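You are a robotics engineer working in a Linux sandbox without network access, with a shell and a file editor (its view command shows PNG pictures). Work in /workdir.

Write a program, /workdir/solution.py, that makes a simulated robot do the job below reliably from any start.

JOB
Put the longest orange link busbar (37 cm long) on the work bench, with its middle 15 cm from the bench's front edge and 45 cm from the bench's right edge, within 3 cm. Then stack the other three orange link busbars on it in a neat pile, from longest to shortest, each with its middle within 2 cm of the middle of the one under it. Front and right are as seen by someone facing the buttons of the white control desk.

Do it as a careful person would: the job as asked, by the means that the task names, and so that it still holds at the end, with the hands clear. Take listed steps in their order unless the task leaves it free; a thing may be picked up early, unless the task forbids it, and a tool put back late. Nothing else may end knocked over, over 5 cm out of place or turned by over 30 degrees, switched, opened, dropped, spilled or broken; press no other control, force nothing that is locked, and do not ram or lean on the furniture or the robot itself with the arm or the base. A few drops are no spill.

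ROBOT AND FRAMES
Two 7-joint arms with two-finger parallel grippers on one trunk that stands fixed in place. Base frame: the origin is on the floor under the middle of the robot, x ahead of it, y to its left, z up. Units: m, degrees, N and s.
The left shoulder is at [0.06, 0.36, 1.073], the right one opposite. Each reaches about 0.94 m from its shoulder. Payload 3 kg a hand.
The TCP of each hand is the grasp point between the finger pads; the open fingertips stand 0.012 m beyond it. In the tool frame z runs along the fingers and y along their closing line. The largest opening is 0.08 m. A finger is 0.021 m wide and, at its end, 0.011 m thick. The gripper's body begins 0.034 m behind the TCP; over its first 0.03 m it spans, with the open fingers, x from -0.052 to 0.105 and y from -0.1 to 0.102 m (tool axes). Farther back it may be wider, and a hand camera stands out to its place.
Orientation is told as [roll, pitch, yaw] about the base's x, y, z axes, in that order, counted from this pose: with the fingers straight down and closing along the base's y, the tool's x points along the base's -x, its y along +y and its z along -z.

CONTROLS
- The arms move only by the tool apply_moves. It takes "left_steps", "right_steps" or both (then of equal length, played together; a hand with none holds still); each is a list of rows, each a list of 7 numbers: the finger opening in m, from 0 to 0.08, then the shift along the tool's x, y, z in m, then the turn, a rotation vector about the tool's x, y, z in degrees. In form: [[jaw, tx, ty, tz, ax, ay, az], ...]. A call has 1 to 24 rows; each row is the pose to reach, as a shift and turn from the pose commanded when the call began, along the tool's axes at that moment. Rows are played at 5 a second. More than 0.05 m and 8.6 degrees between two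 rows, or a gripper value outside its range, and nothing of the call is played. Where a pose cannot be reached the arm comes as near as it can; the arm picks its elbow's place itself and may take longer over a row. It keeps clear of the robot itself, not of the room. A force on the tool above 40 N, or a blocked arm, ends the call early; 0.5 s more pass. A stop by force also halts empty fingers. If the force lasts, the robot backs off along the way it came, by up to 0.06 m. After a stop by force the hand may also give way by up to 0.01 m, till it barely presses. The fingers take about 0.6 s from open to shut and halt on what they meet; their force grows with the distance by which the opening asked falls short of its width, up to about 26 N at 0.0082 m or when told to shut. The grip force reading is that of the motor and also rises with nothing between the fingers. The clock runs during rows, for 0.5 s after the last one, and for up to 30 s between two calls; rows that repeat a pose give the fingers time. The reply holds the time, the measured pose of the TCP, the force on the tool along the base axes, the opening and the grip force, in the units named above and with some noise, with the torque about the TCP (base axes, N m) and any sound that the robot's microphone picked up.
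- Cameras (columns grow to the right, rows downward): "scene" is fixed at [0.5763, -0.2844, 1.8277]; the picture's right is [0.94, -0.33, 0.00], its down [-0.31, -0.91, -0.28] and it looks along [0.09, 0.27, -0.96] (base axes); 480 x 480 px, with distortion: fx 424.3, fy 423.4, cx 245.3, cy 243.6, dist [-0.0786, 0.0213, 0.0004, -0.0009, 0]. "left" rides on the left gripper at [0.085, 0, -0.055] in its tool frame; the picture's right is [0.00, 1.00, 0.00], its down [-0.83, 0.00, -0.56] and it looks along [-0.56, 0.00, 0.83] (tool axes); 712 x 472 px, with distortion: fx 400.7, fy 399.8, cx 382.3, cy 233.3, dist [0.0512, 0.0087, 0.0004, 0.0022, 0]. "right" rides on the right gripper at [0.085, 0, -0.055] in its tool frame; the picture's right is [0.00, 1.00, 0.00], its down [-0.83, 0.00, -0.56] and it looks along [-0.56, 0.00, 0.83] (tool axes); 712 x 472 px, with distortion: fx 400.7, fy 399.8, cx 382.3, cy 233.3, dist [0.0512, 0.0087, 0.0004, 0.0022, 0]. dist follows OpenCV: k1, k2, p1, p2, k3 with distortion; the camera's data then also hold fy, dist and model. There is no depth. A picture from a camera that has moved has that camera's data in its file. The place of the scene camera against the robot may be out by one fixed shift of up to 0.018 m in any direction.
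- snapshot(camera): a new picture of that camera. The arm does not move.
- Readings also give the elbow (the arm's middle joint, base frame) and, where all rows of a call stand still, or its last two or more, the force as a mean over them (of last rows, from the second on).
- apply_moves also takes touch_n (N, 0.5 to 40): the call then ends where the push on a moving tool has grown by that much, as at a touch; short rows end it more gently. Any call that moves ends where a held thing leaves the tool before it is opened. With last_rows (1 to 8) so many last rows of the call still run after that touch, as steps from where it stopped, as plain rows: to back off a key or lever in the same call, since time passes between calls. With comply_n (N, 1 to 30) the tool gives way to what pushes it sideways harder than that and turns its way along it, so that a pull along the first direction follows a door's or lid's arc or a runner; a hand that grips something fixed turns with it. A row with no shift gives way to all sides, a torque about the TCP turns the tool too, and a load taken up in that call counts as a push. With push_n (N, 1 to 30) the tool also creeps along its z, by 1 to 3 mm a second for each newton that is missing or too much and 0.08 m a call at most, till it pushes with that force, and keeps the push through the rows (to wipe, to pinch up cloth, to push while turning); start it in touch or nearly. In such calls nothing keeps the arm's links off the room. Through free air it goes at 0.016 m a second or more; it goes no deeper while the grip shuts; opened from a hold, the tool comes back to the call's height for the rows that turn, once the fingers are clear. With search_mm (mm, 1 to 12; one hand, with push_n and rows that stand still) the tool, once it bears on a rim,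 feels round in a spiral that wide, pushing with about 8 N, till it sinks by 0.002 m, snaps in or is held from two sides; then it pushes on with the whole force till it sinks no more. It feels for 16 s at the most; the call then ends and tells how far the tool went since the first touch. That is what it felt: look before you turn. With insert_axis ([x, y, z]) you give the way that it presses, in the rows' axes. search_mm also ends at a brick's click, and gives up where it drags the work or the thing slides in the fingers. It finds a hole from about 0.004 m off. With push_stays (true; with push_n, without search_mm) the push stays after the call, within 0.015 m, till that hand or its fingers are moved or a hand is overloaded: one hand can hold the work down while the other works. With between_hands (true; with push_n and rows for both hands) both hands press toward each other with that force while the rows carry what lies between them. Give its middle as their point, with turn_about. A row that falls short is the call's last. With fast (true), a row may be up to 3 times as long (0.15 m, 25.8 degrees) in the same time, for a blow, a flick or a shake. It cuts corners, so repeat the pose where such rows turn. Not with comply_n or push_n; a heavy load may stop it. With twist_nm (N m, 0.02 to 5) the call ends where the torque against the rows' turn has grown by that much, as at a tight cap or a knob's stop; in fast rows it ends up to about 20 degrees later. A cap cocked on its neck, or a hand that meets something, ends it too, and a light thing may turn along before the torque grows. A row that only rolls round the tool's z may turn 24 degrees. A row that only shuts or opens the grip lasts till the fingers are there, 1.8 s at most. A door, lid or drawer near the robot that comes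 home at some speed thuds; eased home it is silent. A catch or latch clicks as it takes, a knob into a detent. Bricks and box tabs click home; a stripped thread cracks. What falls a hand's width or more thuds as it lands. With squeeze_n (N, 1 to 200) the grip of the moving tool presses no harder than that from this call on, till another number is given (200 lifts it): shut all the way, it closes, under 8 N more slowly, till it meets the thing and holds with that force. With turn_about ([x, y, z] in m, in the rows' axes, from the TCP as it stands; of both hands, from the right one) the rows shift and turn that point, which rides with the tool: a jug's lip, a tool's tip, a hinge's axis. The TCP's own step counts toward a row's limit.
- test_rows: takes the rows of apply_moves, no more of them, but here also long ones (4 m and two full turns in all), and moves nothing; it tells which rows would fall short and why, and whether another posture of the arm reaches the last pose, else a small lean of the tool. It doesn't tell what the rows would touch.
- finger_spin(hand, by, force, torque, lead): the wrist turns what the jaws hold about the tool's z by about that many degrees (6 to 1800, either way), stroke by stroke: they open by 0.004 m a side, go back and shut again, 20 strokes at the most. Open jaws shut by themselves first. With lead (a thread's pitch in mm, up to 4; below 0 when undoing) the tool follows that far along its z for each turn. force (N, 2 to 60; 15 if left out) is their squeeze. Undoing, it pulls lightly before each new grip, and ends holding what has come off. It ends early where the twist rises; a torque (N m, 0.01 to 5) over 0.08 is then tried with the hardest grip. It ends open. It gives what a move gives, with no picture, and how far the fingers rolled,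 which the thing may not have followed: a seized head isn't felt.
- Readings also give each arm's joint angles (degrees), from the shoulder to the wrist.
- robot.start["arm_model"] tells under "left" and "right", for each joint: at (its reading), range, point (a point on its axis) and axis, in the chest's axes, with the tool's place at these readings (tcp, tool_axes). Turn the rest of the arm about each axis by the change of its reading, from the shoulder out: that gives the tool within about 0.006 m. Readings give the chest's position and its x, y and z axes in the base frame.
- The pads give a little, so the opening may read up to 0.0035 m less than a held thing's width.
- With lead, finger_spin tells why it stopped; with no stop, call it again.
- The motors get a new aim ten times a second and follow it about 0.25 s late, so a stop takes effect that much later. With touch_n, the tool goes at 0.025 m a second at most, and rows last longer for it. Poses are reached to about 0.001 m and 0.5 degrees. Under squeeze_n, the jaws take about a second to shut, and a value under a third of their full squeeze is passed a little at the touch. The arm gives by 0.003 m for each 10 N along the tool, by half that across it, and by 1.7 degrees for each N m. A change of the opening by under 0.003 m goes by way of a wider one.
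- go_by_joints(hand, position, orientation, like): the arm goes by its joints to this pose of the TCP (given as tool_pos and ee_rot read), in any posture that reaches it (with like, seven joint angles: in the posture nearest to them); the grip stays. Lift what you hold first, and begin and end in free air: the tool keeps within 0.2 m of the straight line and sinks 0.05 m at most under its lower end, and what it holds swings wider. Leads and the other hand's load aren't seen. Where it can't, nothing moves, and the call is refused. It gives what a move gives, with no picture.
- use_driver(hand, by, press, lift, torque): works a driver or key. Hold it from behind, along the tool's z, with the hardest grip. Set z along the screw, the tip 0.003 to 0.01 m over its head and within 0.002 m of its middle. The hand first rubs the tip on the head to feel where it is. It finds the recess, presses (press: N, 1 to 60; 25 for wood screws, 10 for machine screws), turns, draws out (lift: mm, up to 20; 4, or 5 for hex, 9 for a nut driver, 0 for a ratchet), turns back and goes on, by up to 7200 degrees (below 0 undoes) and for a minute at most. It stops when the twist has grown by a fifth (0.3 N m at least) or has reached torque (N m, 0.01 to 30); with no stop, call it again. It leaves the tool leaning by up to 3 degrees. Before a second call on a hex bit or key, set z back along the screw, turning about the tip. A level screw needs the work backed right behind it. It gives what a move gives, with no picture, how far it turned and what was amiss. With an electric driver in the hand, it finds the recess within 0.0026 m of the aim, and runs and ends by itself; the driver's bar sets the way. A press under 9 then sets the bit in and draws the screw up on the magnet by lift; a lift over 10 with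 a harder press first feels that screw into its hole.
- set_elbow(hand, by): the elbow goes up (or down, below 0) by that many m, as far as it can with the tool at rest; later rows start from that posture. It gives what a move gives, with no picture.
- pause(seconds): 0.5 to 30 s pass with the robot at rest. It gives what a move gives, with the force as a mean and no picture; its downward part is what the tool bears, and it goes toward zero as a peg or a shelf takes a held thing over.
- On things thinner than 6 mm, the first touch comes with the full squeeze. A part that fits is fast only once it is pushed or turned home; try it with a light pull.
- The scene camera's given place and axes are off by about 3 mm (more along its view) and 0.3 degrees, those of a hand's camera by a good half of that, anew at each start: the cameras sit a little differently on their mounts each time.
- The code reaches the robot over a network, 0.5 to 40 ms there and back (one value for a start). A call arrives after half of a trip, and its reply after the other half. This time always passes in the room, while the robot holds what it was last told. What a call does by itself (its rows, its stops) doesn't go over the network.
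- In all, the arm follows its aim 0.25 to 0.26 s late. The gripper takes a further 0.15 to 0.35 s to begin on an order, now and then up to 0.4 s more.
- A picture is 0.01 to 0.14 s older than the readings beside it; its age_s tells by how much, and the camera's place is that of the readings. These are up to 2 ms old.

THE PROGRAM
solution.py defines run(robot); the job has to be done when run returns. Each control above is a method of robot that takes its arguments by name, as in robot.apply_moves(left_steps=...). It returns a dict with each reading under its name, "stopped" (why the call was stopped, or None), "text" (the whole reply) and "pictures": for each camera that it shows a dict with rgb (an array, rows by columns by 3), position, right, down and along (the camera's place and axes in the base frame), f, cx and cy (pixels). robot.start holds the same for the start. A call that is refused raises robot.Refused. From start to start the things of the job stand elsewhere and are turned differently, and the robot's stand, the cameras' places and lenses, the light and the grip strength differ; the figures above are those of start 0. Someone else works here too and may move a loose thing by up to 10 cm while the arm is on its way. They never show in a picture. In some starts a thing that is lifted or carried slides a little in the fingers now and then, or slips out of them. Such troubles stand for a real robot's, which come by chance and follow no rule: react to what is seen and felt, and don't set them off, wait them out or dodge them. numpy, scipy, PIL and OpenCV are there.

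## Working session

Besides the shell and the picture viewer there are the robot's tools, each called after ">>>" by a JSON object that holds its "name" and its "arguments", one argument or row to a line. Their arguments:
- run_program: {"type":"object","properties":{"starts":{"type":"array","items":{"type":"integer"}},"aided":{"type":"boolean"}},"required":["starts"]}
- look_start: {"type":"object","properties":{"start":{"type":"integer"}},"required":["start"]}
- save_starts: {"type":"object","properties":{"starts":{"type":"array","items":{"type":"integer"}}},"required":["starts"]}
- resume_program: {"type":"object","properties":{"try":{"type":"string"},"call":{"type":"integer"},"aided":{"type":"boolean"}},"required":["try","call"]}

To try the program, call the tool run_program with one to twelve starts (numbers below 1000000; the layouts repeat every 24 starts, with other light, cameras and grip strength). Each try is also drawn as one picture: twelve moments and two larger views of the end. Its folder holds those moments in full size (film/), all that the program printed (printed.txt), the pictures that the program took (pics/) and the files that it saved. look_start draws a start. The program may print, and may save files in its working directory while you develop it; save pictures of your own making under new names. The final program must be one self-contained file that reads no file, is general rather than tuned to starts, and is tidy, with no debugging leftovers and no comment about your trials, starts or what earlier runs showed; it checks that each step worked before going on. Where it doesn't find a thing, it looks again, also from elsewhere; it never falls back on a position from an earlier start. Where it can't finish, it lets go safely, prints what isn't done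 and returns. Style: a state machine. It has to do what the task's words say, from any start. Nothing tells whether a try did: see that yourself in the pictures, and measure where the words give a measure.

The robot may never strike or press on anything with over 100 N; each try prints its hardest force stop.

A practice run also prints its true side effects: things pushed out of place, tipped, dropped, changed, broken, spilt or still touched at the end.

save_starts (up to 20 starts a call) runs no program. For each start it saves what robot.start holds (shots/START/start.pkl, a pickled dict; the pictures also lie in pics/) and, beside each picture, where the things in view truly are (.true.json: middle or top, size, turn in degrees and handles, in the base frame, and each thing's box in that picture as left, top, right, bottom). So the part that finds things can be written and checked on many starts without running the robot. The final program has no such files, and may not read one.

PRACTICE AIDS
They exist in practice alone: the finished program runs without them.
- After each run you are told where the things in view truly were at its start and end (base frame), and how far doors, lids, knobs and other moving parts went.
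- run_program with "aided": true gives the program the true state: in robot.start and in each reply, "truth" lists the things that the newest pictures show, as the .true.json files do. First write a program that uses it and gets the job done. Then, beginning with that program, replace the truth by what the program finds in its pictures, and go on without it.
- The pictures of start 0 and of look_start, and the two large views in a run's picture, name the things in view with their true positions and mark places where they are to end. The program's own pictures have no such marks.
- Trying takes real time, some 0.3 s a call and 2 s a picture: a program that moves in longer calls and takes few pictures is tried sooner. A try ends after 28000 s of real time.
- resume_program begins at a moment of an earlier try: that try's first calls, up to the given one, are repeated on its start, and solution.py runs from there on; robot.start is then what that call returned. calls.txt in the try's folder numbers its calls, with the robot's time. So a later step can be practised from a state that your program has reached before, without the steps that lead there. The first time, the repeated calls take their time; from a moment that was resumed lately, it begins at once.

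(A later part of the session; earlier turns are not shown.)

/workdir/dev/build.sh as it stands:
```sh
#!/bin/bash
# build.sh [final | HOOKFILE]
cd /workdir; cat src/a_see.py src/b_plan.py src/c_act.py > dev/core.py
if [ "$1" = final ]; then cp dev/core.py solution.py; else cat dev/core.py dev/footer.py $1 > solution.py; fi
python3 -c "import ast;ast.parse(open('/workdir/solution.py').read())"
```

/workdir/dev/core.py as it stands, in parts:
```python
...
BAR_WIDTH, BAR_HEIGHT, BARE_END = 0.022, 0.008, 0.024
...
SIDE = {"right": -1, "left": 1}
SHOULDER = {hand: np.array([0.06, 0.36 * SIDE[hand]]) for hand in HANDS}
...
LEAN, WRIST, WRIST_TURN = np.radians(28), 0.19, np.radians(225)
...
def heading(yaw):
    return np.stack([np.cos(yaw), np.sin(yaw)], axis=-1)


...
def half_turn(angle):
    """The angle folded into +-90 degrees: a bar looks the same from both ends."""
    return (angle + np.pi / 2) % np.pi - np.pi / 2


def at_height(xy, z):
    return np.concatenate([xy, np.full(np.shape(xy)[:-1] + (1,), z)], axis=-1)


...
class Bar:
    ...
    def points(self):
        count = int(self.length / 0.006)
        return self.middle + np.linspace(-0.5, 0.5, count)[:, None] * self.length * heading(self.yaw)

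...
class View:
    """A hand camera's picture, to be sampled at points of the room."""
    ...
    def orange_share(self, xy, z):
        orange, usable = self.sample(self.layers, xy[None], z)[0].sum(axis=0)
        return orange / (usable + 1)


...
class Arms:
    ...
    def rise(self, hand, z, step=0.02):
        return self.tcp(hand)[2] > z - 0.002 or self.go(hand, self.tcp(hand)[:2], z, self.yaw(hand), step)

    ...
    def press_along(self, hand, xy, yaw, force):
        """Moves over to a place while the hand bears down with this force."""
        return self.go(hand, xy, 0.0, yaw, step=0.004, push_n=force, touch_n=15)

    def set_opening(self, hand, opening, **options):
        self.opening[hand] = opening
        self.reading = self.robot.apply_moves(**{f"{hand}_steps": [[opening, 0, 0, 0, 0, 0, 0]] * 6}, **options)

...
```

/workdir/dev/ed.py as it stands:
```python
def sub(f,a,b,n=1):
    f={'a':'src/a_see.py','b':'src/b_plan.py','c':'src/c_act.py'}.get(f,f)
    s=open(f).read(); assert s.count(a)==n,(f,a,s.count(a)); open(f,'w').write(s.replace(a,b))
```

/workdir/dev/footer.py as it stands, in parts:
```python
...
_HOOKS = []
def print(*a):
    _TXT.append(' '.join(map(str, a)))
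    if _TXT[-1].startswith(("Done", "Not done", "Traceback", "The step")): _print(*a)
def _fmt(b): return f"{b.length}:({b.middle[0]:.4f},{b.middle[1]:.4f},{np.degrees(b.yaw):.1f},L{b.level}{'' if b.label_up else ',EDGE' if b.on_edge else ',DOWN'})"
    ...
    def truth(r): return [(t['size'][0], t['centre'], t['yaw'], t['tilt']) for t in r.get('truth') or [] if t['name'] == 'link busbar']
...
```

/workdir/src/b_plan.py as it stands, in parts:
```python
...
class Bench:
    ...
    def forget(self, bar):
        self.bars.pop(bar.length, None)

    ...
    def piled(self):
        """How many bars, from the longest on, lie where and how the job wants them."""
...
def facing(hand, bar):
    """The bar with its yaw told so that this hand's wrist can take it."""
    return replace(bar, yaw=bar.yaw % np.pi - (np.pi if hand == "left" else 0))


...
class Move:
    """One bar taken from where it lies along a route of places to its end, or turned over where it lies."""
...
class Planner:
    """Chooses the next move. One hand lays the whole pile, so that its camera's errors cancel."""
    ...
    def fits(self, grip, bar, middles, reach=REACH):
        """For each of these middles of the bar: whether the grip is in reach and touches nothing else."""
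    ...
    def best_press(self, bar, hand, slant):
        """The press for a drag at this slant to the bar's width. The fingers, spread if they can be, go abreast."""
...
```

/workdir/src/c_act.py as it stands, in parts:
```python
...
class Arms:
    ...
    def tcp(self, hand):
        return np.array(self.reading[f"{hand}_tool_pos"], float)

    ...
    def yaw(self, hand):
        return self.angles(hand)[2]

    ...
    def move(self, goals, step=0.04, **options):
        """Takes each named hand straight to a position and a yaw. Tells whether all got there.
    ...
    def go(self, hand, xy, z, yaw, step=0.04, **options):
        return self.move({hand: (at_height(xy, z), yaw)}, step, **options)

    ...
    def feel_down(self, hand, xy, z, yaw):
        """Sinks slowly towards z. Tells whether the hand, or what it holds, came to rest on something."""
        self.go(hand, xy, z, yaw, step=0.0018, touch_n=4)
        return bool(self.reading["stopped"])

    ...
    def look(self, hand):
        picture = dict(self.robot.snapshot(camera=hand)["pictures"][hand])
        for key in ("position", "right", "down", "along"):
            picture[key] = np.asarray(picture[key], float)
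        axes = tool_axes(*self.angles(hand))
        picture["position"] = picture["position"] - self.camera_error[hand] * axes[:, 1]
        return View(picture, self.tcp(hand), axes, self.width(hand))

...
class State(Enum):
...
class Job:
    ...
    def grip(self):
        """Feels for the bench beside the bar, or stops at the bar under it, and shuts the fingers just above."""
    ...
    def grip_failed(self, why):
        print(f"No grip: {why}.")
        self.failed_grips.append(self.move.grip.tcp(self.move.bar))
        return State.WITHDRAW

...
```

```bash
cd /workdir && python3 - <<'E'
import sys; sys.path.insert(0,'dev')
from ed import sub
sub('c', '''        goals = {hand: (at_height(grip.tcp(move.bar), bench.z + self.HOVER), grip.yaw(move.bar)),
                 idle: (at_height(SHOULDER[idle] + (0.34, 0.14 * SIDE[idle]), bench.z + 0.4), 0.0)}
        for tolerance in ((0.025, 0.022, 6), (0.012, 0.007, 3)):
            if not arms.move(goals):
                return self.grip_failed("the hand did not get over the bar")
            view, top = arms.look(hand), bench.top(move.bar)
            if grip.presses and view.orange_share(move.bar.points(), top) > 0.4:
                return State.DRAG
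''', '''        goals = {idle: (at_height(SHOULDER[idle] + (0.34, 0.14 * SIDE[idle]), bench.z + 0.4), 0.0)}
        close = move.bar.top + (0.05 if grip.presses else 0.04)
        for height, tolerance in ((self.HOVER, (0.025, 0.022, 6)), (close, (0.012, 0.007, 3))):
            goals[hand] = at_height(grip.tcp(move.bar), bench.z + height), grip.yaw(move.bar)
            if not arms.move(goals):
                return self.grip_failed("the hand did not get over the bar")
            view, top = arms.look(hand), bench.top(move.bar)
            if grip.presses and view.orange_share(move.bar.points(), top) > 0.4:
                continue
''')
sub('c', '''            move.bar = bar
            goals = {hand: (at_height(grip.tcp(bar), bench.top(bar) + 0.04), grip.yaw(bar))}
''', '''            move.bar = bar
''')
sub('c', '''        if not (arms.go(hand, spot, flush + 0.04, yaw, step=0.02) and arms.feel_down(hand, spot, flush - 0.005, yaw)):
''', '''        if not arms.feel_down(hand, spot, flush - 0.005, yaw):
''')
E
cat dev/h_shove.py; grep -n "def approach" -A32 src/c_act.py
```

```text
_S = {}
def _shove(job, name, s):
    job.MOST_SURVEYS = 45
    if name == 'plan' and s is State.APPROACH:
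        b = job.bench; bar = b.bars[job.move.bar.length]; P = Planner(b, [], 0.0, LEAN)
        rng = _S.setdefault('rng', np.random.default_rng(int(abs(job.arms.robot.start['left_tool_pos'][0]) * 1e4) + 1))
        n = _S.get(bar.length, 0)
        if bar.level or bar.length == 0.368 or n > 3: return
        for _ in range(200):
            d = rng.uniform(.04, .08) * heading(rng.uniform(-1., 1.)) * (1 if n < 2 else -1); x = replace(bar, middle=bar.middle + d)
            if _ < 100: d = np.linalg.norm(d) * across(bar.yaw) * np.sign(d @ across(bar.yaw)); x = replace(bar, middle=bar.middle + d)
            if _ < 100 and n % 2: continue
            if not (b.inside(x.points()).min() > .02 and b.room(x.points()).min() > .02 and all(o.gap(x.points()).min() > .02 for o in b.others(x))): continue
            slant = round(half_turn(np.arctan2(d[1], d[0]) - bar.yaw - np.pi / 2), 4)
            ok = [(abs(g.offset), g) for g in (P.best_press(bar, h, slant) for h in HANDS) if g and P.passable(g, [facing(g.hand, bar), facing(g.hand, x)])]
            if not ok: continue
            g = min(ok, key=lambda o: o[0])[1]
            job.move = Move(facing(g.hand, bar), g, [facing(g.hand, x)], facing(g.hand, x))
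            print('INJECT shove', g.hand, round(g.offset, 2), g.opening, round(np.degrees(g.turn)), _fmt(bar), _fmt(x)); break
        _S[bar.length] = n + 1
_HOOKS.append(_shove)
218:    def approach(self):
219-        """Comes down over the bar in two stages, and at each makes sure that it still lies there."""
220-        arms, bench, move = self.arms, self.bench, self.move
221-        grip, hand = move.grip, move.grip.hand
222-        idle = HANDS[1 - HANDS.index(hand)]
223-        apart = [other for other in bench.others(move.bar) if not other.overlaps(move.bar)]
224-        arms.opening[hand], arms.lean[hand] = grip.opening, grip.lean
225-        goals = {idle: (at_height(SHOULDER[idle] + (0.34, 0.14 * SIDE[idle]), bench.z + 0.4), 0.0)}
226-        close = move.bar.top + (0.05 if grip.presses else 0.04)
227-        for height, tolerance in ((self.HOVER, (0.025, 0.022, 6)), (close, (0.012, 0.007, 3))):
228-            goals[hand] = at_height(grip.tcp(move.bar), bench.z + height), grip.yaw(move.bar)
229-            if not arms.move(goals):
230-                return self.grip_failed("the hand did not get over the bar")
231-            view, top = arms.look(hand), bench.top(move.bar)
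232-            if grip.presses and view.orange_share(move.bar.points(), top) > 0.4:
233-                continue
234-            seen = locate(view.without(apart, bench.z, 0.002), move.bar, top, 0.12, 0.025)
235-            if not (seen and (seen.centred or not move.bar.label_up) and seen.bar.lies_like(move.bar, *tolerance)):
236-                bench.forget(move.bar)
237-                return self.grip_failed("the bar is not where it was seen before")
238-            bar = bench.bars[seen.bar.length] = bench.settled(seen.bar)
239-            if bar.length in BAR_LENGTHS[:bench.piled()]:
240-                return State.WITHDRAW
241-            if bar.label_up != move.bar.label_up:
242-                return self.grip_failed("the bar lies the other way up")
243-            move.bar = bar
244-        return State.DRAG if grip.presses else State.GRIP
245-
246-    def grip(self):
247-        """Feels for the bench beside the bar, or stops at the bar under it, and shuts the fingers just above."""
248-        arms, bench, move = self.arms, self.bench, self.move
249-        bar, hand, spot = move.bar, move.grip.hand, move.grip.tcp(move.bar)
250-        flush = bench.underside(bar) + FINGERTIP
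```

```bash
cd /workdir && python3 - <<'E'
import sys; sys.path.insert(0,'dev')
from ed import sub
sub('c', '''        close = move.bar.top + (0.05 if grip.presses else 0.04)
        for height, tolerance in ((self.HOVER, (0.025, 0.022, 6)), (close, (0.012, 0.007, 3))):
            goals[hand] = at_height(grip.tcp(move.bar), bench.z + height), grip.yaw(move.bar)
''', '''        far, close = self.HOVER - BAR_HEIGHT, 0.05 if grip.presses else 0.04
        for height, tolerance in ((far, (0.025, 0.022, 6)), (close, (0.012, 0.007, 3))):
            goals[hand] = at_height(grip.tcp(move.bar), bench.top(move.bar) + height), grip.yaw(move.bar)
''')
E
cat > dev/h_far.py <<'E'

_S = {}
_cut = Planner.cut_off
_share = View.orange_share
def _sh(self, *a):
    v = _share(self, *a); print('   SHARE', round(float(v), 2)); return v
View.orange_share = _sh
def _far(job, name, s):
    b = job.bench
    if name == 'survey' and b.piled() >= 1: Planner.cut_off = _cut
    if name == 'plan' and s is State.APPROACH and 0.328 in b.bars:
        bar = b.bars[0.328]; P = Planner(b, [], 0.0, LEAN); x0 = _S.setdefault('x0', bar.middle.copy())
        d = x0 + (0.1, 0.0) - bar.middle
        if _S.get('n', 0) >= 2 or d[0] < 0.025: _S['n'] = 9; return
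        _S['n'] = _S.get('n', 0) + 1
        x = replace(bar, middle=bar.middle + d); slant = round(half_turn(np.arctan2(d[1], d[0]) - bar.yaw - np.pi / 2), 4)
        g = P.best_press(x, 'right', slant)
        if not g: print('INJECT none'); _S['n'] = 9; return
        job.move = Move(facing(g.hand, bar), g, [facing(g.hand, x)], facing(g.hand, x))
        print('INJECT shove', g.hand, round(g.offset, 2), g.opening, round(np.degrees(g.turn)), _fmt(bar), _fmt(x))
        if _S['n'] == 1 and abs(np.degrees(bar.yaw) % 180 - 130) < 6: Planner.cut_off = lambda self: []
_HOOKS.append(_far)
E
dev/build.sh dev/h_far.py
```

```text
(no output)
```

>>> {"name": "run_program", "arguments": {
  "starts": [7,11,19,0],
  "aided": true
}}

```text
start 7: the program ran to its end; ended at 471 s after 260 calls; force stops 0; side effects: none; picture: runs/025_start7/film.png
truly, at the start (base frame, m): link busbar middle [0.65, -0.2, 0.864], turned -90.0 degrees; bench front strip top [0.745, 0.59, 0.86], turned -90.0 degrees; link busbar middle [0.86, -0.163, 0.864], turned 155.0 degrees; link busbar middle [0.68, 0.2, 0.864], turned -90.0 degrees; link busbar middle [0.78, 0.2, 0.864], turned -90.0 degrees; main switch middle [0.915, 0.266, 0.927], turned to 90.0 degrees (shut 0.0, open 90.0); mode switch middle [0.915, 0.331, 0.927], turned to 0.0 degrees (shut 0.0, open 90.0); vacuum switch middle [0.915, 0.396, 0.927], turned to 0.0 degrees (shut 0.0, open 90.0); swing across button middle [0.915, 0.455, 0.923], slid to -0.0 (shut 0.0, open 0.004); lower button middle [0.915, 0.51, 0.923], slid to -0.0 (shut 0.0, open 0.004)
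truly, at the end (base frame, m): link busbar middle [0.757, -0.168, 0.864], turned -90.0 degrees; bench front strip top [0.745, 0.59, 0.86], turned -90.0 degrees; link busbar middle [0.755, -0.169, 0.872], turned 90.0 degrees; link busbar middle [0.755, -0.169, 0.88], turned -89.0 degrees; link busbar middle [0.756, -0.168, 0.888], turned -89.0 degrees
truly, parts that move: main switch turns from 0 (shut) to 90 (open) degrees: 90 at the start, 90 to 90 on the way, 90 at the end; mode switch turns from 0 (shut) to 90 (open) degrees: 0 at the start, 0 to 0 on the way, 0 at the end; vacuum switch turns from 0 (shut) to 90 (open) degrees: 0 at the start, 0 to 0 on the way, 0 at the end; swing across button slides from 0 (shut) to 4 (open) mm: -0 at the start, -0 to -0 on the way, -0 at the end; lower button slides from 0 (shut) to 4 (open) mm: -0 at the start, -0 to -0 on the way, -0 at the end; scanner button slides from 0 (shut) to 3 (open) mm: -0 at the start, -0 to -0 on the way, -0 at the end; degreaser bottle trigger turns from 0 (shut) to 20 (open) degrees: -0 at the start, -0 to -0 on the way, -0 at the end; emergency stop button slides from 0 (shut) to 8 (open) mm: 0 at the start, 0 to 0 on the way, 0 at the end
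Done: the four busbars are piled at the spot, from longest to shortest.

start 11: the program ran to its end; ended at 339 s after 189 calls; force stops 2, the hardest at 40 N; side effects: none; picture: runs/025_start11/film.png
truly, at the start (base frame, m): link busbar middle [0.648, -0.235, 0.864], turned -90.0 degrees; link busbar middle [0.848, -0.15, 0.864], turned 54.0 degrees; link busbar middle [0.68, 0.2, 0.864], turned -90.0 degrees; link busbar middle [0.788, 0.258, 0.864], turned -96.0 degrees; main switch middle [0.915, 0.266, 0.927], turned to 90.0 degrees (shut 0.0, open 90.0); mode switch middle [0.915, 0.331, 0.927], turned to 0.0 degrees (shut 0.0, open 90.0); knurled nut middle [0.96, 0.075, 0.901], turned -90.0 degrees; vacuum switch middle [0.915, 0.396, 0.927], turned to 0.0 degrees (shut 0.0, open 90.0)
truly, at the end (base frame, m): link busbar middle [0.755, -0.159, 0.864], turned -90.0 degrees; bench front strip top [0.745, 0.59, 0.86], turned -90.0 degrees; link busbar middle [0.756, -0.157, 0.872], turned 90.0 degrees; link busbar middle [0.756, -0.157, 0.88], turned -89.0 degrees; link busbar middle [0.757, -0.157, 0.888], turned -89.0 degrees
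truly, parts that move: main switch turns from 0 (shut) to 90 (open) degrees: 90 at the start, 90 to 90 on the way, 90 at the end; mode switch turns from 0 (shut) to 90 (open) degrees: 0 at the start, 0 to 0 on the way, 0 at the end; vacuum switch turns from 0 (shut) to 90 (open) degrees: 0 at the start, 0 to 0 on the way, 0 at the end; scanner button slides from 0 (shut) to 3 (open) mm: -0 at the start, -0 to -0 on the way, -0 at the end; degreaser bottle trigger turns from 0 (shut) to 20 (open) degrees: -0 at the start, -0 to -0 on the way, -0 at the end; swing across button slides from 0 (shut) to 4 (open) mm: -0 at the start, -0 to -0 on the way, -0 at the end; emergency stop button slides from 0 (shut) to 8 (open) mm: 0 at the start, 0 to 0 on the way, 0 at the end; reset button slides from 0 (shut) to 4 (open) mm: -0 at the start, -0 to -0 on the way, -0 at the end
Done: the four busbars are piled at the spot, from longest to shortest.

start 19: the program ran to its end; ended at 376 s after 215 calls; force stops 2, the hardest at 40 N; side effects: none; picture: runs/025_start19/film.png
truly, at the start (base frame, m): link busbar middle [0.645, -0.174, 0.864], turned -90.0 degrees; bench front strip top [0.745, 0.59, 0.86], turned -90.0 degrees; link busbar middle [0.841, -0.139, 0.864], turned -51.0 degrees; link busbar middle [0.68, 0.267, 0.864], turned 78.0 degrees; link busbar middle [0.79, 0.173, 0.864], turned -88.0 degrees; main switch middle [0.915, 0.266, 0.927], turned to 90.0 degrees (shut 0.0, open 90.0); mode switch middle [0.915, 0.331, 0.927], turned to 0.0 degrees (shut 0.0, open 90.0); vacuum switch middle [0.915, 0.396, 0.927], turned to 0.0 degrees (shut 0.0, open 90.0)
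truly, at the end (base frame, m): link busbar middle [0.756, -0.164, 0.864], turned -90.0 degrees; bench front strip top [0.745, 0.59, 0.86], turned -90.0 degrees; link busbar middle [0.755, -0.165, 0.872], turned -89.0 degrees; link busbar middle [0.755, -0.164, 0.88], turned 90.0 degrees; link busbar middle [0.755, -0.165, 0.888], turned -90.0 degrees
truly, parts that move: main switch turns from 0 (shut) to 90 (open) degrees: 90 at the start, 90 to 90 on the way, 90 at the end; mode switch turns from 0 (shut) to 90 (open) degrees: 0 at the start, 0 to 0 on the way, 0 at the end; vacuum switch turns from 0 (shut) to 90 (open) degrees: 0 at the start, 0 to 0 on the way, 0 at the end; scanner button slides from 0 (shut) to 3 (open) mm: -0 at the start, -0 to -0 on the way, -0 at the end; teal pack release button turns from 0 (shut) to 8 (open) degrees: -0 at the start, -0 to -0 on the way, -0 at the end; emergency stop button slides from 0 (shut) to 8 (open) mm: 0 at the start, 0 to 0 on the way, 0 at the end; swing across button slides from 0 (shut) to 4 (open) mm: -0 at the start, -0 to -0 on the way, -0 at the end; lower button slides from 0 (shut) to 4 (open) mm: -0 at the start, -0 to -0 on the way, -0 at the end
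Done: the four busbars are piled at the spot, from longest to shortest.

start 0: the program ran to its end; ended at 357 s after 200 calls; force stops 2, the hardest at 40 N; side effects: none; picture: runs/025_start0/film.png
truly, at the start (base frame, m): link busbar middle [0.655, -0.248, 0.864], turned -90.0 degrees; bench front strip top [0.745, 0.59, 0.86], turned -90.0 degrees; link busbar middle [0.837, -0.149, 0.864], turned -47.0 degrees; link busbar middle [0.68, 0.2, 0.864], turned -90.0 degrees; link busbar middle [0.792, 0.216, 0.864], turned 90.0 degrees; main switch middle [0.915, 0.266, 0.927], turned to 90.0 degrees (shut 0.0, open 90.0); mode switch middle [0.915, 0.331, 0.927], turned to 0.0 degrees (shut 0.0, open 90.0); vacuum switch middle [0.915, 0.396, 0.927], turned to 0.0 degrees (shut 0.0, open 90.0); swing across button middle [0.915, 0.455, 0.923], slid to -0.0 (shut 0.0, open 0.004); lower button middle [0.915, 0.51, 0.923], slid to -0.0 (shut 0.0, open 0.004); knurled nut middle [0.96, 0.075, 0.901], turned -90.0 degrees; reset button middle [0.997, 0.4, 0.923], slid to -0.0 (shut 0.0, open 0.004)
truly, at the end (base frame, m): link busbar middle [0.759, -0.163, 0.864], turned -90.0 degrees; bench front strip top [0.745, 0.59, 0.86], turned -90.0 degrees; link busbar middle [0.759, -0.162, 0.872], turned -91.0 degrees; link busbar middle [0.759, -0.163, 0.88], turned -91.0 degrees; link busbar middle [0.759, -0.163, 0.888], turned 89.0 degrees
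truly, parts that move: main switch turns from 0 (shut) to 90 (open) degrees: 90 at the start, 90 to 90 on the way, 90 at the end; mode switch turns from 0 (shut) to 90 (open) degrees: 0 at the start, 0 to 0 on the way, 0 at the end; vacuum switch turns from 0 (shut) to 90 (open) degrees: 0 at the start, 0 to 0 on the way, 0 at the end; swing across button slides from 0 (shut) to 4 (open) mm: -0 at the start, -0 to -0 on the way, -0 at the end; lower button slides from 0 (shut) to 4 (open) mm: -0 at the start, -0 to -0 on the way, -0 at the end; reset button slides from 0 (shut) to 4 (open) mm: -0 at the start, -0 to -0 on the way, -0 at the end; scanner button slides from 0 (shut) to 3 (open) mm: -0 at the start, -0 to -0 on the way, -0 at the end; teal pack release button turns from 0 (shut) to 8 (open) degrees: -0 at the start, -0 to -0 on the way, -0 at the end
Done: the four busbars are piled at the spot, from longest to shortest.
```

```bash
cd /workdir && for s in 7 11 19 0; do echo == $s; grep "INJECT\|MOVE\|SHARE\|No grip\|stopped\|TRUTH moved 0.328\|slipped\|force" runs/025_start$s/log.txt | grep -v "TEXT stops" | sed -E "s/0\.(368|328|288|248):/\1:/g; s/0\.([0-9]{3})[0-9]?/.\1/g; s/ => .*//; s/^ *//; s/TRUTH moved .328 .*-> /  T /" | awk '/MOVE.*288/{exit} {print}' | cut -c1-200; done
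```

```text
== 7
MOVE right 0.05 0.04   328:(.858,-.163,154.9,L0) -> 328:(.749,-.065,154.9,L0) 328:(.816,-.203,90.3,L0)
INJECT shove right 0.07 .004 25 328:(.858,-.163,154.9,L0) 328:(.958,-.163,154.9,L0)
SHARE 0.7
SHARE 0.68
35.0 right 23 [.793, -.133, .883] [0.0, 28.0, 179.8] F [0.1, 0.2, 1.0] M [0.01, 0.02, -0.01] w .004 0.1 stopped in row 22 (right hand): the force on the tool changed by as much as was asked; the comma
38.6 right 23 [.831, -.133, .883] [0.0, 28.0, 179.8] F [0.4, -0.2, -0.3] M [-0.01, 0.02, -0.03] w .004 0.0 stopped in row 11 (right hand): the force on the tool changed by as much as was asked; the co
  T ([.868, -.162, .864], 154.0, 0) snap 8
MOVE right 0.07 0.04   328:(.866,-.162,154.3,L0) -> 328:(.746,-.042,154.3,L0) 328:(.816,-.223,90.3,L0)
INJECT shove right 0.07 .004 25 328:(.866,-.162,154.3,L0) 328:(.958,-.163,154.3,L0)
SHARE 0.69
SHARE 0.65
62.3 right 23 [.803, -.132, .883] [0.3, 27.7, 179.5] F [0.5, 0.5, 1.3] M [0.0, -0.02, -0.01] w .003 0.1 stopped in row 22 (right hand): the force on the tool changed by as much as was asked; the comma
  T ([.902, -.162, .864], 153.0, 0) snap 12
MOVE right 0.11 .004 DRAG-150  328:(.899,-.161,153.4,L0) -> 328:(.869,-.163,153.4,L0)
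SHARE 0.72
SHARE 0.57
92.4 right 9 [.801, -.112, .879] [0.1, 0.1, 3.4] F [-0.4, 0.6, 0.2] M [-0.04, -0.02, -0.01] w .004 0.2 stopped in row 3 (right hand): the force on the tool changed by as much as was asked; the command
  T ([.873, -.161, .864], 154.0, 0) snap 16
MOVE right 0.07 0.06 DRAG-90  328:(.870,-.160,154.1,L0) -> 328:(.862,-.178,154.1,L0)
SHARE 0.7
SHARE 0.66
115.0 right 9 [.808, -0.13, .879] [0.0, -0.1, 64.4] F [0.4, -1.0, 0.9] M [-0.03, 0.0, 0.04] w .059 0.1 stopped in row 3 (right hand): the force on the tool changed by as much as was asked; the command
  T ([.867, -.172, .864], 158.0, 0) snap 20
MOVE right 0.06 0.06 DRAG-90  328:(.865,-.171,157.7,L0) -> 328:(.857,-.189,157.7,L0)
SHARE 0.7
SHARE 0.65
140.5 right 9 [.810, -0.15, .880] [0.1, -0.2, 67.4] F [-0.1, 0.2, 0.1] M [-0.01, 0.01, 0.02] w .059 0.1 stopped in row 3 (right hand): the force on the tool changed by as much as was asked; the comman
  T ([0.86, -.184, .864], 160.0, 0) snap 24
MOVE right 0.05 0.04   328:(.860,-.186,159.9,L0) -> 328:(.740,-.066,159.9,L0) 328:(.816,-.203,90.3,L0)
162.3 right 23 [.810, -.165, .872] [0.1, 0.1, 159.8] F [-0.2, 0.5, 1.1] M [0.0, -0.02, 0.01] w .039 0.1 stopped in row 23 (right hand): the force on the tool changed by as much as was asked; the comma
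178.6 right 19 [.816, -.150, .873] [0.0, 0.2, 90.5] F [-0.1, 0.8, -1.9] M [0.12, 0.01, 0.0] w .021 20.7 stopped in row 16 (right hand): the force on the tool changed by as much as was asked; the comma
MOVE right 0.0 0.04   368:(.649,-.200,90.0,L0) -> 368:(.756,-.163,90.3,L0)
198.4 right 23 [.651, -.199, .872] [0.0, -0.4, 89.9] F [-0.8, 0.4, 0.1] M [0.01, -0.02, -0.01] w .040 0.1 stopped in row 23 (right hand): the force on the tool changed by as much as was asked; the com
209.3 right 14 [.757, -.165, .873] [0.1, 0.1, 90.4] F [-0.3, -0.4, -2.1] M [0.04, 0.03, 0.03] w .021 21.4 stopped in row 11 (right hand): the force on the tool changed by as much as was asked; the com
MOVE right 0.0 0.04   328:(.817,-.202,90.5,L0) -> 328:(.816,-.163,90.4,L1)
231.0 right 8 [.817, -.200, .872] [0.0, 0.0, 90.6] F [0.0, -0.5, 0.6] M [-0.02, 0.02, -0.01] w 0.04 0.0 stopped in row 3 (right hand): the force on the tool changed by as much as was asked; the comman
236.4 right 6 [.816, -.200, .885] [0.0, 0.0, 91.1] F [-0.7, -0.5, 0.3] M [0.03, 0.04, 0.03] w .000 16.8 stopped in row 3 (right hand): the held thing left the tool; the commanded pose is now the measu
The bar slipped out of the fingers.
MOVE right 0.0 0.04   328:(.817,-.203,91.4,L0) -> 328:(.816,-.163,90.4,L1)
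256.0 right 8 [.818, -.201, .872] [0.1, -0.1, 91.1] F [-0.2, 0.7, -0.1] M [0.01, 0.01, -0.04] w 0.04 0.1 stopped in row 3 (right hand): the force on the tool changed by as much as was asked; the comma
268.0 right 14 [.756, -.166, .881] [0.1, -0.1, 90.5] F [1.0, 1.2, -1.7] M [-0.05, -0.04, -0.02] w .021 21.0 stopped in row 11 (right hand): the force on the tool changed by as much as was asked; the c
== 11
MOVE right -0.04 0.04   328:(.846,-.150,53.6,L0) -> 328:(.815,-.181,90.4,L0)
INJECT shove right -0.05 .004 126 328:(.846,-.150,53.6,L0) 328:(.946,-.150,53.6,L0)
SHARE 0.61
SHARE 0.68
34.5 right 23 [.813, -.186, .883] [0.3, 27.7, -179.8] F [0.0, -0.8, 0.2] M [0.03, 0.0, 0.0] w .003 0.1 stopped in row 23 (right hand): the force on the tool changed by as much as was asked; the comman
40.0 right 23 [.892, -.188, .875] [-0.1, 28.0, -180.0] F [-0.4, 0.0, -1.6] M [-0.01, -0.02, -0.05] w .004 0.1 stopped in row 21 (right hand): the force on the tool passed its limit at 40 N (the readin
  T ([.857, -0.15, .864], 55.0, 0) snap 8
MOVE right -0.05 0.04   328:(.855,-.149,54.5,L0) -> 328:(.815,-.181,90.4,L0)
INJECT shove right -0.05 .004 125 328:(.855,-.149,54.5,L0) 328:(.946,-.150,54.5,L0)
SHARE 0.62
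SHARE 0.67
64.4 right 23 [.821, -.189, .883] [0.2, 28.0, 179.7] F [-0.3, -0.4, 0.9] M [0.0, 0.0, 0.01] w .004 0.0 stopped in row 22 (right hand): the force on the tool changed by as much as was asked; the comman
70.3 right 23 [.908, -.188, .875] [-0.2, 27.8, 179.5] F [-0.5, -0.1, 1.0] M [-0.02, 0.05, -0.01] w .004 0.1 stopped in row 23 (right hand): the force on the tool passed its limit at 40 N (the readings
  T ([.873, -.149, .864], 56.0, 0) snap 12
MOVE right -0.08 0.06 DRAG-90  328:(.870,-.149,56.2,L0) -> 328:(.854,-.138,56.2,L0)
SHARE 0.65
SHARE 0.59
92.4 right 9 [.827, -.214, .880] [-0.1, -0.1, -33.4] F [-0.1, 0.8, 0.6] M [0.01, 0.01, 0.01] w .060 0.1 stopped in row 3 (right hand): the force on the tool changed by as much as was asked; the comman
  T ([.859, -.142, .864], 53.0, 0) snap 16
MOVE right -0.07 0.04   328:(.857,-.142,53.1,L0) -> 328:(.771,-.125,53.1,L0) 328:(.815,-.181,90.4,L0)
113.3 right 23 [.815, -.199, .872] [-0.2, 0.0, 53.3] F [-0.5, -0.2, 0.8] M [0.0, 0.0, 0.02] w .040 0.2 stopped in row 22 (right hand): the force on the tool changed by as much as was asked; the comman
127.7 right 17 [.816, -.253, .873] [0.3, 0.0, 90.8] F [0.6, -0.3, -2.7] M [-0.14, -0.02, 0.02] w .021 35.0 stopped in row 15 (right hand): the force on the tool changed by as much as was asked; the co
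MOVE right 0.0 0.04   368:(.647,-.236,90.2,L0) -> 368:(.755,-.161,90.4,L0)
149.0 right 23 [.646, -.235, .871] [0.1, -0.1, 90.3] F [-0.2, 0.3, 0.7] M [0.03, -0.02, 0.06] w .039 0.0 stopped in row 23 (right hand): the force on the tool changed by as much as was asked; the comm
159.9 right 14 [.756, -.161, .873] [0.1, 0.0, 90.4] F [0.2, -0.3, -1.6] M [-0.01, 0.02, -0.03] w .021 35.0 stopped in row 12 (right hand): the force on the tool changed by as much as was asked; the co
MOVE right 0.0 0.04   328:(.816,-.181,90.3,L0) -> 328:(.815,-.160,90.4,L1)
180.8 right 8 [.818, -.181, .872] [-0.1, 0.0, 90.3] F [0.5, 1.0, -0.2] M [0.02, 0.03, 0.04] w 0.04 0.0 stopped in row 3 (right hand): the force on the tool changed by as much as was asked; the command
192.9 right 15 [.756, -.158, .881] [0.0, 0.0, 90.4] F [0.1, 0.4, -2.0] M [0.05, -0.02, 0.01] w .021 35.0 stopped in row 11 (right hand): the force on the tool changed by as much as was asked; the comm
== 19
MOVE right 0.07 0.04   328:(.838,-.141,129.4,L0) -> 328:(.786,-.090,129.4,L0) 328:(.815,-.223,90.2,L0)
INJECT shove right 0.1 .004 51 328:(.838,-.141,129.4,L0) 328:(.938,-.141,129.4,L0)
SHARE 0.76
SHARE 0.57
35.8 right 7 [.777, -.066, .883] [0.0, 27.9, 179.8] F [0.9, 0.1, -1.2] M [0.01, 0.01, -0.04] w .003 0.1 stopped in row 4 (right hand): the force on the tool changed by as much as was asked; the comman
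41.4 right 23 [.856, -.064, .875] [0.0, 27.8, -179.7] F [-0.7, -0.1, 0.5] M [-0.02, 0.0, 0.02] w .003 0.0 stopped in row 21 (right hand): the force on the tool passed its limit at 40 N (the readings a
  T ([0.85, -.138, .864], -53.0, 0) snap 8
MOVE right 0.11 0.06 DRAG-90  328:(.847,-.139,127.3,L0) -> 328:(.831,-.152,127.3,L0)
INJECT shove right 0.12 .004 52 328:(.847,-.139,127.3,L0) 328:(.938,-.141,127.3,L0)
SHARE 0.76
SHARE 0.68
67.1 right 7 [.775, -.044, .883] [0.1, 27.8, 179.1] F [-0.7, 0.1, 0.6] M [0.01, -0.04, -0.02] w .005 0.0 stopped in row 4 (right hand): the force on the tool changed by as much as was asked; the comma
72.2 right 23 [.844, -.045, .875] [0.1, 27.9, 178.8] F [-1.0, -0.4, 0.5] M [0.01, 0.01, 0.03] w .005 0.1 stopped in row 19 (right hand): the force on the tool passed its limit at 40 N (the readings ar
  T ([.857, -.139, .864], -54.0, 0) snap 12
MOVE right 0.1 0.06 DRAG-90  328:(.854,-.140,126.0,L0) -> 328:(.838,-.152,126.0,L0)
SHARE 0.68
SHARE 0.65
94.2 right 9 [.787, -.067, 0.88] [0.0, -0.3, 36.0] F [0.3, 0.4, 0.2] M [0.01, 0.0, -0.03] w .059 0.0 stopped in row 5 (right hand): the force on the tool changed by as much as was asked; the commanded
  T ([.842, -.148, .864], -53.0, 0) snap 16
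MOVE right 0.07 .004 DRAG-120  328:(.839,-.150,127.2,L0) -> 328:(.809,-.154,127.2,L0)
SHARE 0.69
SHARE 0.75
115.0 right 8 [.799, -.093, .879] [-0.1, 0.0, 7.3] F [0.0, 0.4, 0.2] M [0.03, 0.03, 0.0] w .003 0.1 stopped in row 5 (right hand): the force on the tool changed by as much as was asked; the commanded 
  T ([.814, -.151, .864], -50.0, 0) snap 20
MOVE right 0.0 0.04   328:(.811,-.153,129.9,L0) -> 328:(.781,-.148,129.9,L0) 328:(.815,-.183,90.2,L0)
137.8 right 7 [.817, -.153, .872] [-0.1, -0.1, 129.9] F [-0.9, 0.1, 0.4] M [0.02, 0.03, 0.0] w .040 0.1 stopped in row 4 (right hand): the force on the tool changed by as much as was asked; the comman
151.0 right 18 [.816, -.187, .873] [-0.2, 0.4, 90.2] F [0.5, 0.4, -1.6] M [-0.06, -0.03, -0.02] w .021 33.3 stopped in row 16 (right hand): the force on the tool changed by as much as was asked; the c
MOVE right 0.0 0.04   368:(.643,-.176,89.9,L0) -> 368:(.755,-.163,90.2,L0)
170.3 right 23 [.646, -.174, .871] [0.0, -0.1, 89.8] F [0.4, 1.1, 0.8] M [0.04, 0.03, -0.01] w .039 0.1 stopped in row 23 (right hand): the force on the tool changed by as much as was asked; the comma
180.6 right 14 [.755, -.163, .872] [0.0, -0.1, 90.3] F [-0.5, -0.9, -1.5] M [0.01, -0.01, -0.02] w .021 32.8 stopped in row 11 (right hand): the force on the tool changed by as much as was asked; the 
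MOVE right 0.0 0.04   328:(.816,-.183,90.2,L0) -> 328:(.815,-.162,90.3,L1)
201.3 right 8 [.818, -.184, .872] [0.0, 0.0, 90.4] F [-0.5, 1.0, 0.2] M [0.0, -0.03, 0.02] w .039 0.1 stopped in row 3 (right hand): the force on the tool changed by as much as was asked; the commande
212.7 right 14 [.755, -.164, .880] [0.1, 0.1, 90.3] F [-0.6, 0.1, -1.9] M [-0.03, 0.0, -0.03] w .021 32.6 stopped in row 11 (right hand): the force on the tool changed by as much as was asked; the com
== 0
MOVE right 0.05 0.04   328:(.838,-.147,132.6,L0) -> 328:(.740,-.141,132.6,L0) 328:(.818,-.219,90.1,L0)
INJECT shove right 0.08 .004 47 328:(.838,-.147,132.6,L0) 328:(.938,-.147,132.6,L0)
SHARE 0.76
SHARE 0.61
34.9 right 23 [.784, -.087, .883] [-0.1, 28.0, 179.7] F [0.0, 0.5, 0.1] M [-0.01, 0.0, -0.02] w .004 0.2 stopped in row 23 (right hand): the force on the tool changed by as much as was asked; the comm
40.6 right 23 [.867, -.088, .875] [0.0, 27.8, -179.7] F [-1.4, -1.2, 2.2] M [-0.02, 0.0, 0.01] w .004 0.1 stopped in row 22 (right hand): the force on the tool passed its limit at 40 N (the readings a
  T ([.845, -.149, .864], -48.0, 0) snap 8
MOVE right 0.07 0.04   328:(.845,-.150,131.9,L0) -> 328:(.748,-.144,131.9,L0) 328:(.818,-.239,90.1,L0)
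INJECT shove right 0.08 .004 50 328:(.845,-.150,131.9,L0) 328:(.938,-.147,131.9,L0)
SHARE 0.77
SHARE 0.69
63.8 right 23 [.792, -.091, .883] [-0.3, 28.2, -178.2] F [0.2, -0.5, -0.3] M [0.01, 0.02, 0.02] w .004 0.1 stopped in row 22 (right hand): the force on the tool changed by as much as was asked; the co
69.9 right 23 [.883, -.086, .875] [0.3, 27.8, -178.4] F [-0.4, -1.1, 0.4] M [-0.02, -0.03, 0.01] w .004 0.1 stopped in row 23 (right hand): the force on the tool passed its limit at 40 N (the readings
  T ([.857, -.148, .864], -50.0, 0) snap 12
MOVE right 0.11 0.06 DRAG-90  328:(.857,-.148,130.1,L0) -> 328:(.842,-.161,130.1,L0)
SHARE 0.7
SHARE 0.62
91.6 right 9 [.786, -.063, 0.88] [0.1, -0.1, 40.1] F [-0.4, 0.6, 1.7] M [-0.06, 0.01, -0.01] w .059 0.0 stopped in row 3 (right hand): the force on the tool changed by as much as was asked; the comman
  T ([.843, -0.16, .864], -49.0, 0) snap 16
MOVE right 0.06 0.04   328:(.844,-.160,131.1,L0) -> 328:(.769,-.131,131.1,L0) 328:(.818,-.219,90.1,L0)
112.4 right 23 [.802, -.113, .872] [0.0, 0.1, 130.9] F [0.4, 0.5, 0.8] M [0.03, 0.01, -0.03] w .039 0.3 stopped in row 23 (right hand): the force on the tool changed by as much as was asked; the comma
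125.1 right 14 [.819, -.160, .872] [0.1, 0.3, 89.8] F [0.4, 1.2, -2.8] M [0.13, -0.03, 0.01] w .021 26.0 stopped in row 11 (right hand): the force on the tool changed by as much as was asked; the comm
MOVE right 0.0 0.04   368:(.655,-.246,90.0,L0) -> 368:(.758,-.159,90.1,L0)
145.9 right 23 [.654, -.245, .872] [0.0, 0.0, 89.7] F [0.0, -0.3, 0.4] M [-0.01, -0.01, 0.01] w .039 0.0 stopped in row 23 (right hand): the force on the tool changed by as much as was asked; the comm
156.4 right 13 [.758, -.160, .873] [0.0, 0.0, 89.7] F [-0.6, -0.9, -2.3] M [0.01, -0.01, 0.0] w .021 25.8 stopped in row 11 (right hand): the force on the tool changed by as much as was asked; the com
MOVE right 0.0 0.04   328:(.818,-.220,89.8,L0) -> 328:(.818,-.160,89.7,L1)
176.8 right 8 [.819, -.219, .872] [0.1, 0.1, 89.7] F [-0.6, 0.4, -0.4] M [0.0, 0.0, -0.02] w .039 0.1 stopped in row 3 (right hand): the force on the tool changed by as much as was asked; the commande
188.5 right 14 [.758, -.160, .881] [-0.1, -0.2, 89.6] F [0.7, -0.2, -2.1] M [0.01, 0.01, 0.0] w .021 25.4 stopped in row 10 (right hand): the force on the tool changed by as much as was asked; the com
```

```bash
cd /workdir && cat > dev/drags.py <<'E'
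# drags.py RUN...: each drag: commanded and true shift
import sys,re,numpy as np,ast
for run in sys.argv[1:]:
    L=open(f'/workdir/runs/{run}/log.txt').read().split('\n'); print('==',run)
    cur=None; truth={}
    for i,l in enumerate(L):
        if l.startswith('      snap') and '[(' in l:
            for t in ast.literal_eval(l[l.index('[('):]): truth[t[0]]=t
            if cur and cur.get('done') and cur['L'] in [t[0] for t in ast.literal_eval(l[l.index('[('):])]:
                a,b=cur['t0'],truth[cur['L']]; M=cur['m']
                print(f"{cur['L']} {cur['tag']} yaw{M[0][3][2]:.0f} lean{M[0][3][1]:.0f} w{M[0][4]:.3f} want({cur['d'][0]:+.3f},{cur['d'][1]:+.3f}) tcp({M[-1][2][0]-M[0][2][0]:+.3f},{M[-1][2][1]-M[0][2][1]:+.3f}) bar({b[1][0]-a[1][0]:+.3f},{b[1][1]-a[1][1]:+.3f},{(b[2]-a[2]+90)%180-90:+.0f}) z",*[f"{m[2][2]*1000-860:.0f}{m[5]}" for m in M]); cur=None
        if l.startswith('   MOVE') or l.startswith('INJECT shove'):
            P=re.findall(r'(0\.\d+):\(([-.\d]+),([-.\d]+)',l)
            cur=dict(L=float(P[0][0]),d=np.array(P[-1][1:],float)-np.array(P[0][1:],float),tag='own' if 'INJ' in l else 'plan',m=[]) if 'DRAG' in l or 'INJ' in l else None
        if cur and 'approach -> DRAG' in l: cur['on']=True; cur['t0']=truth[cur['L']]
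        if cur and 'drag -> ' in l: cur['done']=True; cur['on']=False
        m=re.match(r'       ([\d.]+) (\w+) \d+ (\[.*?\]) (\[.*?\]) F.* w ([\d.]+) \S+ ?(.*)',l)
        if cur and cur.get('on') and m: cur['m'].append((m[1],m[2],eval(m[3]),eval(m[4]),float(m[5]),'!40' if 'limit' in m[6] else 't' if m[6] else ''))
E
python3 dev/drags.py 019_start0 019_start7 019_start23 020_start19 025_start7 025_start11
```

```text
== 019_start0
0.328 own yaw-169 lean28 w0.004 want(+0.065,+0.013) tcp(+0.065,+0.013) bar(+0.042,+0.010,+0) z 55 24t 24 23
0.328 plan yaw13 lean0 w0.004 want(-0.068,-0.016) tcp(-0.069,-0.015) bar(-0.059,-0.007,+7) z 52 20t 20 20
0.248 plan yaw-1 lean-0 w0.060 want(-0.020,+0.000) tcp(-0.020,-0.001) bar(-0.020,-0.002,+0) z 53 20t 20 20
== 019_start7
0.248 own yaw-174 lean28 w0.004 want(+0.055,+0.005) tcp(+0.053,+0.005) bar(+0.043,+0.003,+5) z 54 24t 23 23
0.248 plan yaw6 lean-0 w0.060 want(-0.040,-0.004) tcp(-0.041,-0.004) bar(-0.041,-0.005,+0) z 52 20t 20 20
== 019_start23
0.248 plan yaw-5 lean-0 w0.060 want(-0.050,+0.004) tcp(-0.049,+0.004) bar(-0.051,+0.004,-2) z 52 20t 20 20
0.248 own yaw-163 lean28 w0.004 want(+0.075,+0.023) tcp(+0.078,+0.025) bar(+0.036,+0.009,-2) z 55 24t 23 16
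== 020_start19
0.328 own yaw-141 lean28 w0.060 want(+0.035,+0.029) tcp(+0.033,+0.031) bar(+0.023,+0.017,-2) z 60 24 24t 24 24
0.328 plan yaw-143 lean28 w0.060 want(-0.040,-0.030) tcp(-0.037,-0.024) bar(-0.037,-0.027,+1) z 59 24t 24 23
0.328 own yaw-142 lean28 w0.060 want(+0.047,+0.036) tcp(+0.048,+0.035) bar(+0.030,+0.024,+12) z 58 24 24t 24 24
0.328 own yaw-132 lean28 w0.005 want(-0.038,-0.042) tcp(-0.034,-0.038) bar(-0.020,-0.019,+10) z 58 24t 23 23
0.288 own yaw168 lean28 w0.060 want(+0.055,-0.012) tcp(+0.055,-0.008) bar(+0.032,-0.007,+9) z 57 24t 24 23
0.288 own yaw-136 lean28 w0.004 want(+0.033,+0.033) tcp(+0.032,+0.032) bar(+0.016,+0.014,-1) z 56 23t 23 23
0.288 own yaw176 lean28 w0.060 want(-0.078,+0.005) tcp(-0.041,+0.004) bar(-0.045,+0.003,+1) z 54 24t 23 24t
0.288 own yaw164 lean28 w0.004 want(-0.043,+0.012) tcp(-0.036,+0.010) bar(-0.037,+0.011,-1) z 54 24t 24 24t
0.248 own yaw-178 lean28 w0.059 want(+0.053,+0.002) tcp(+0.051,+0.003) bar(+0.040,+0.002,+3) z 57 24t 24 24
0.248 plan yaw5 lean-0 w0.060 want(-0.040,-0.004) tcp(-0.039,-0.001) bar(-0.041,-0.003,-2) z 51 20t 20 20
0.248 own yaw-177 lean28 w0.059 want(-0.044,-0.003) tcp(-0.038,-0.003) bar(-0.039,-0.001,+0) z 54 24t 23 24
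0.248 own yaw-155 lean28 w0.003 want(-0.059,-0.027) tcp(-0.054,-0.026) bar(-0.055,-0.024,-1) z 56 24t 24 24
== 025_start7
0.328 own yaw180 lean28 w0.004 want(+0.100,+0.000) tcp(+0.037,-0.000) bar(+0.008,+0.001,-1) z 23t 24 24t
0.328 own yaw180 lean28 w0.004 want(+0.091,-0.001) tcp(+0.091,-0.001) bar(+0.034,+0.000,-1) z 23t 23 23 23
0.328 plan yaw3 lean0 w0.004 want(-0.030,-0.002) tcp(-0.029,+0.000) bar(-0.029,+0.001,+1) z 21 20t 20 20
0.328 plan yaw64 lean-0 w0.060 want(-0.009,-0.018) tcp(-0.008,-0.017) bar(-0.006,-0.011,+4) z 20 20t 20 20
0.328 plan yaw67 lean-0 w0.060 want(-0.008,-0.019) tcp(-0.008,-0.015) bar(-0.007,-0.012,+2) z 20 20t 20 20
== 025_start11
0.328 own yaw-180 lean28 w0.004 want(+0.100,+0.000) tcp(+0.079,-0.001) bar(+0.009,+0.000,+1) z 24t 24 15!40
0.328 own yaw180 lean28 w0.004 want(+0.091,-0.001) tcp(+0.088,+0.001) bar(+0.016,+0.001,+1) z 23t 24 16!40
0.328 plan yaw-33 lean-0 w0.060 want(-0.017,+0.011) tcp(-0.017,+0.009) bar(-0.014,+0.007,-3) z 20 20t 20 20
```

```bash
cd /workdir && python3 - <<'E'
import sys; sys.path.insert(0,'dev')
from ed import sub
sub('c', '''        arms.press_along(hand, spot, yaw, force)
        arms.press_along(hand, grip.tcp(self.move.end), yaw, force)
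''', '''        arms.press_along(hand, spot, yaw, force)
        slid_off, end = arms.tcp(hand)[2] - BAR_HEIGHT / 2, grip.tcp(self.move.end)
        for stop in np.linspace(spot, end, int(np.linalg.norm(end - spot) / 0.035) + 2)[1:]:
            if not arms.press_along(hand, stop, yaw, force) or arms.tcp(hand)[2] < slid_off:
                break
''')
sub('b', '''                end = facing(press.hand, laid)
                options += [(costs[i] + abs(press.offset), press, replace(end, middle=middles[i]))
                            for i in np.flatnonzero(self.fits(press, end, middles) & (costs < np.inf))]
''', '''                end = facing(press.hand, laid)
                pulls = (middles - bar.middle) @ heading(press.yaw(end)) > 0
                possible = self.fits(press, end, middles) & (costs < np.inf) & (pulls | (not self.lean))
                options += [(costs[i] + abs(press.offset), press, replace(end, middle=middles[i]))
                            for i in np.flatnonzero(possible)]
''')
sub('b', '''"""The shortest slide, best sideways, to where the bar can be pinched and carried off."""''',
 '''"""The shortest slide, best sideways, to where the bar can be carried off. A leaning hand only pulls."""''')
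E
cat > dev/h_far.py <<'E'

_S = {}
_cut = Planner.cut_off
def _far(job, name, s):
    b, a = job.bench, job.arms
    if name == 'survey' and b.piled() >= 1: Planner.cut_off = _cut
    if name == 'plan' and not _S:
        _S[1] = 1; bar = facing('right', b.bars[0.328]); yaw = bar.yaw; spot = bar.middle + 0.085 * heading(yaw); h = 'right'
        a.lean[h] = LEAN; a.opening[h] = 0.04
        a.move({h: (at_height(spot, b.z + .13), yaw), 'left': (at_height(SHOULDER['left'] + (.34, .14), b.z + .4), 0.)})
        a.go(h, spot, b.z + .04, yaw); a.feel_down(h, spot, b.z, yaw); z = a.tcp(h)[2]
        a.go(h, spot, z + .001, yaw); a.set_opening(h, 0., squeeze_n=200); a.go(h, spot, z + .012, yaw, .005); a.look(h)
        a.go(h, spot + (.1, 0), z + .012, yaw, .01); a.look(h); a.feel_down(h, spot + (.1, 0), z - .005, yaw); a.set_opening(h, .04); a.rise(h, b.z + .13)
        print('INJECT carried far'); b.forget(bar)
        if abs(np.degrees(bar.yaw) % 180 - 129) < 2: Planner.cut_off = lambda self: []
        return State.SURVEY
_HOOKS.append(_far)
E
dev/build.sh dev/h_far.py
```

```text
(no output)
```

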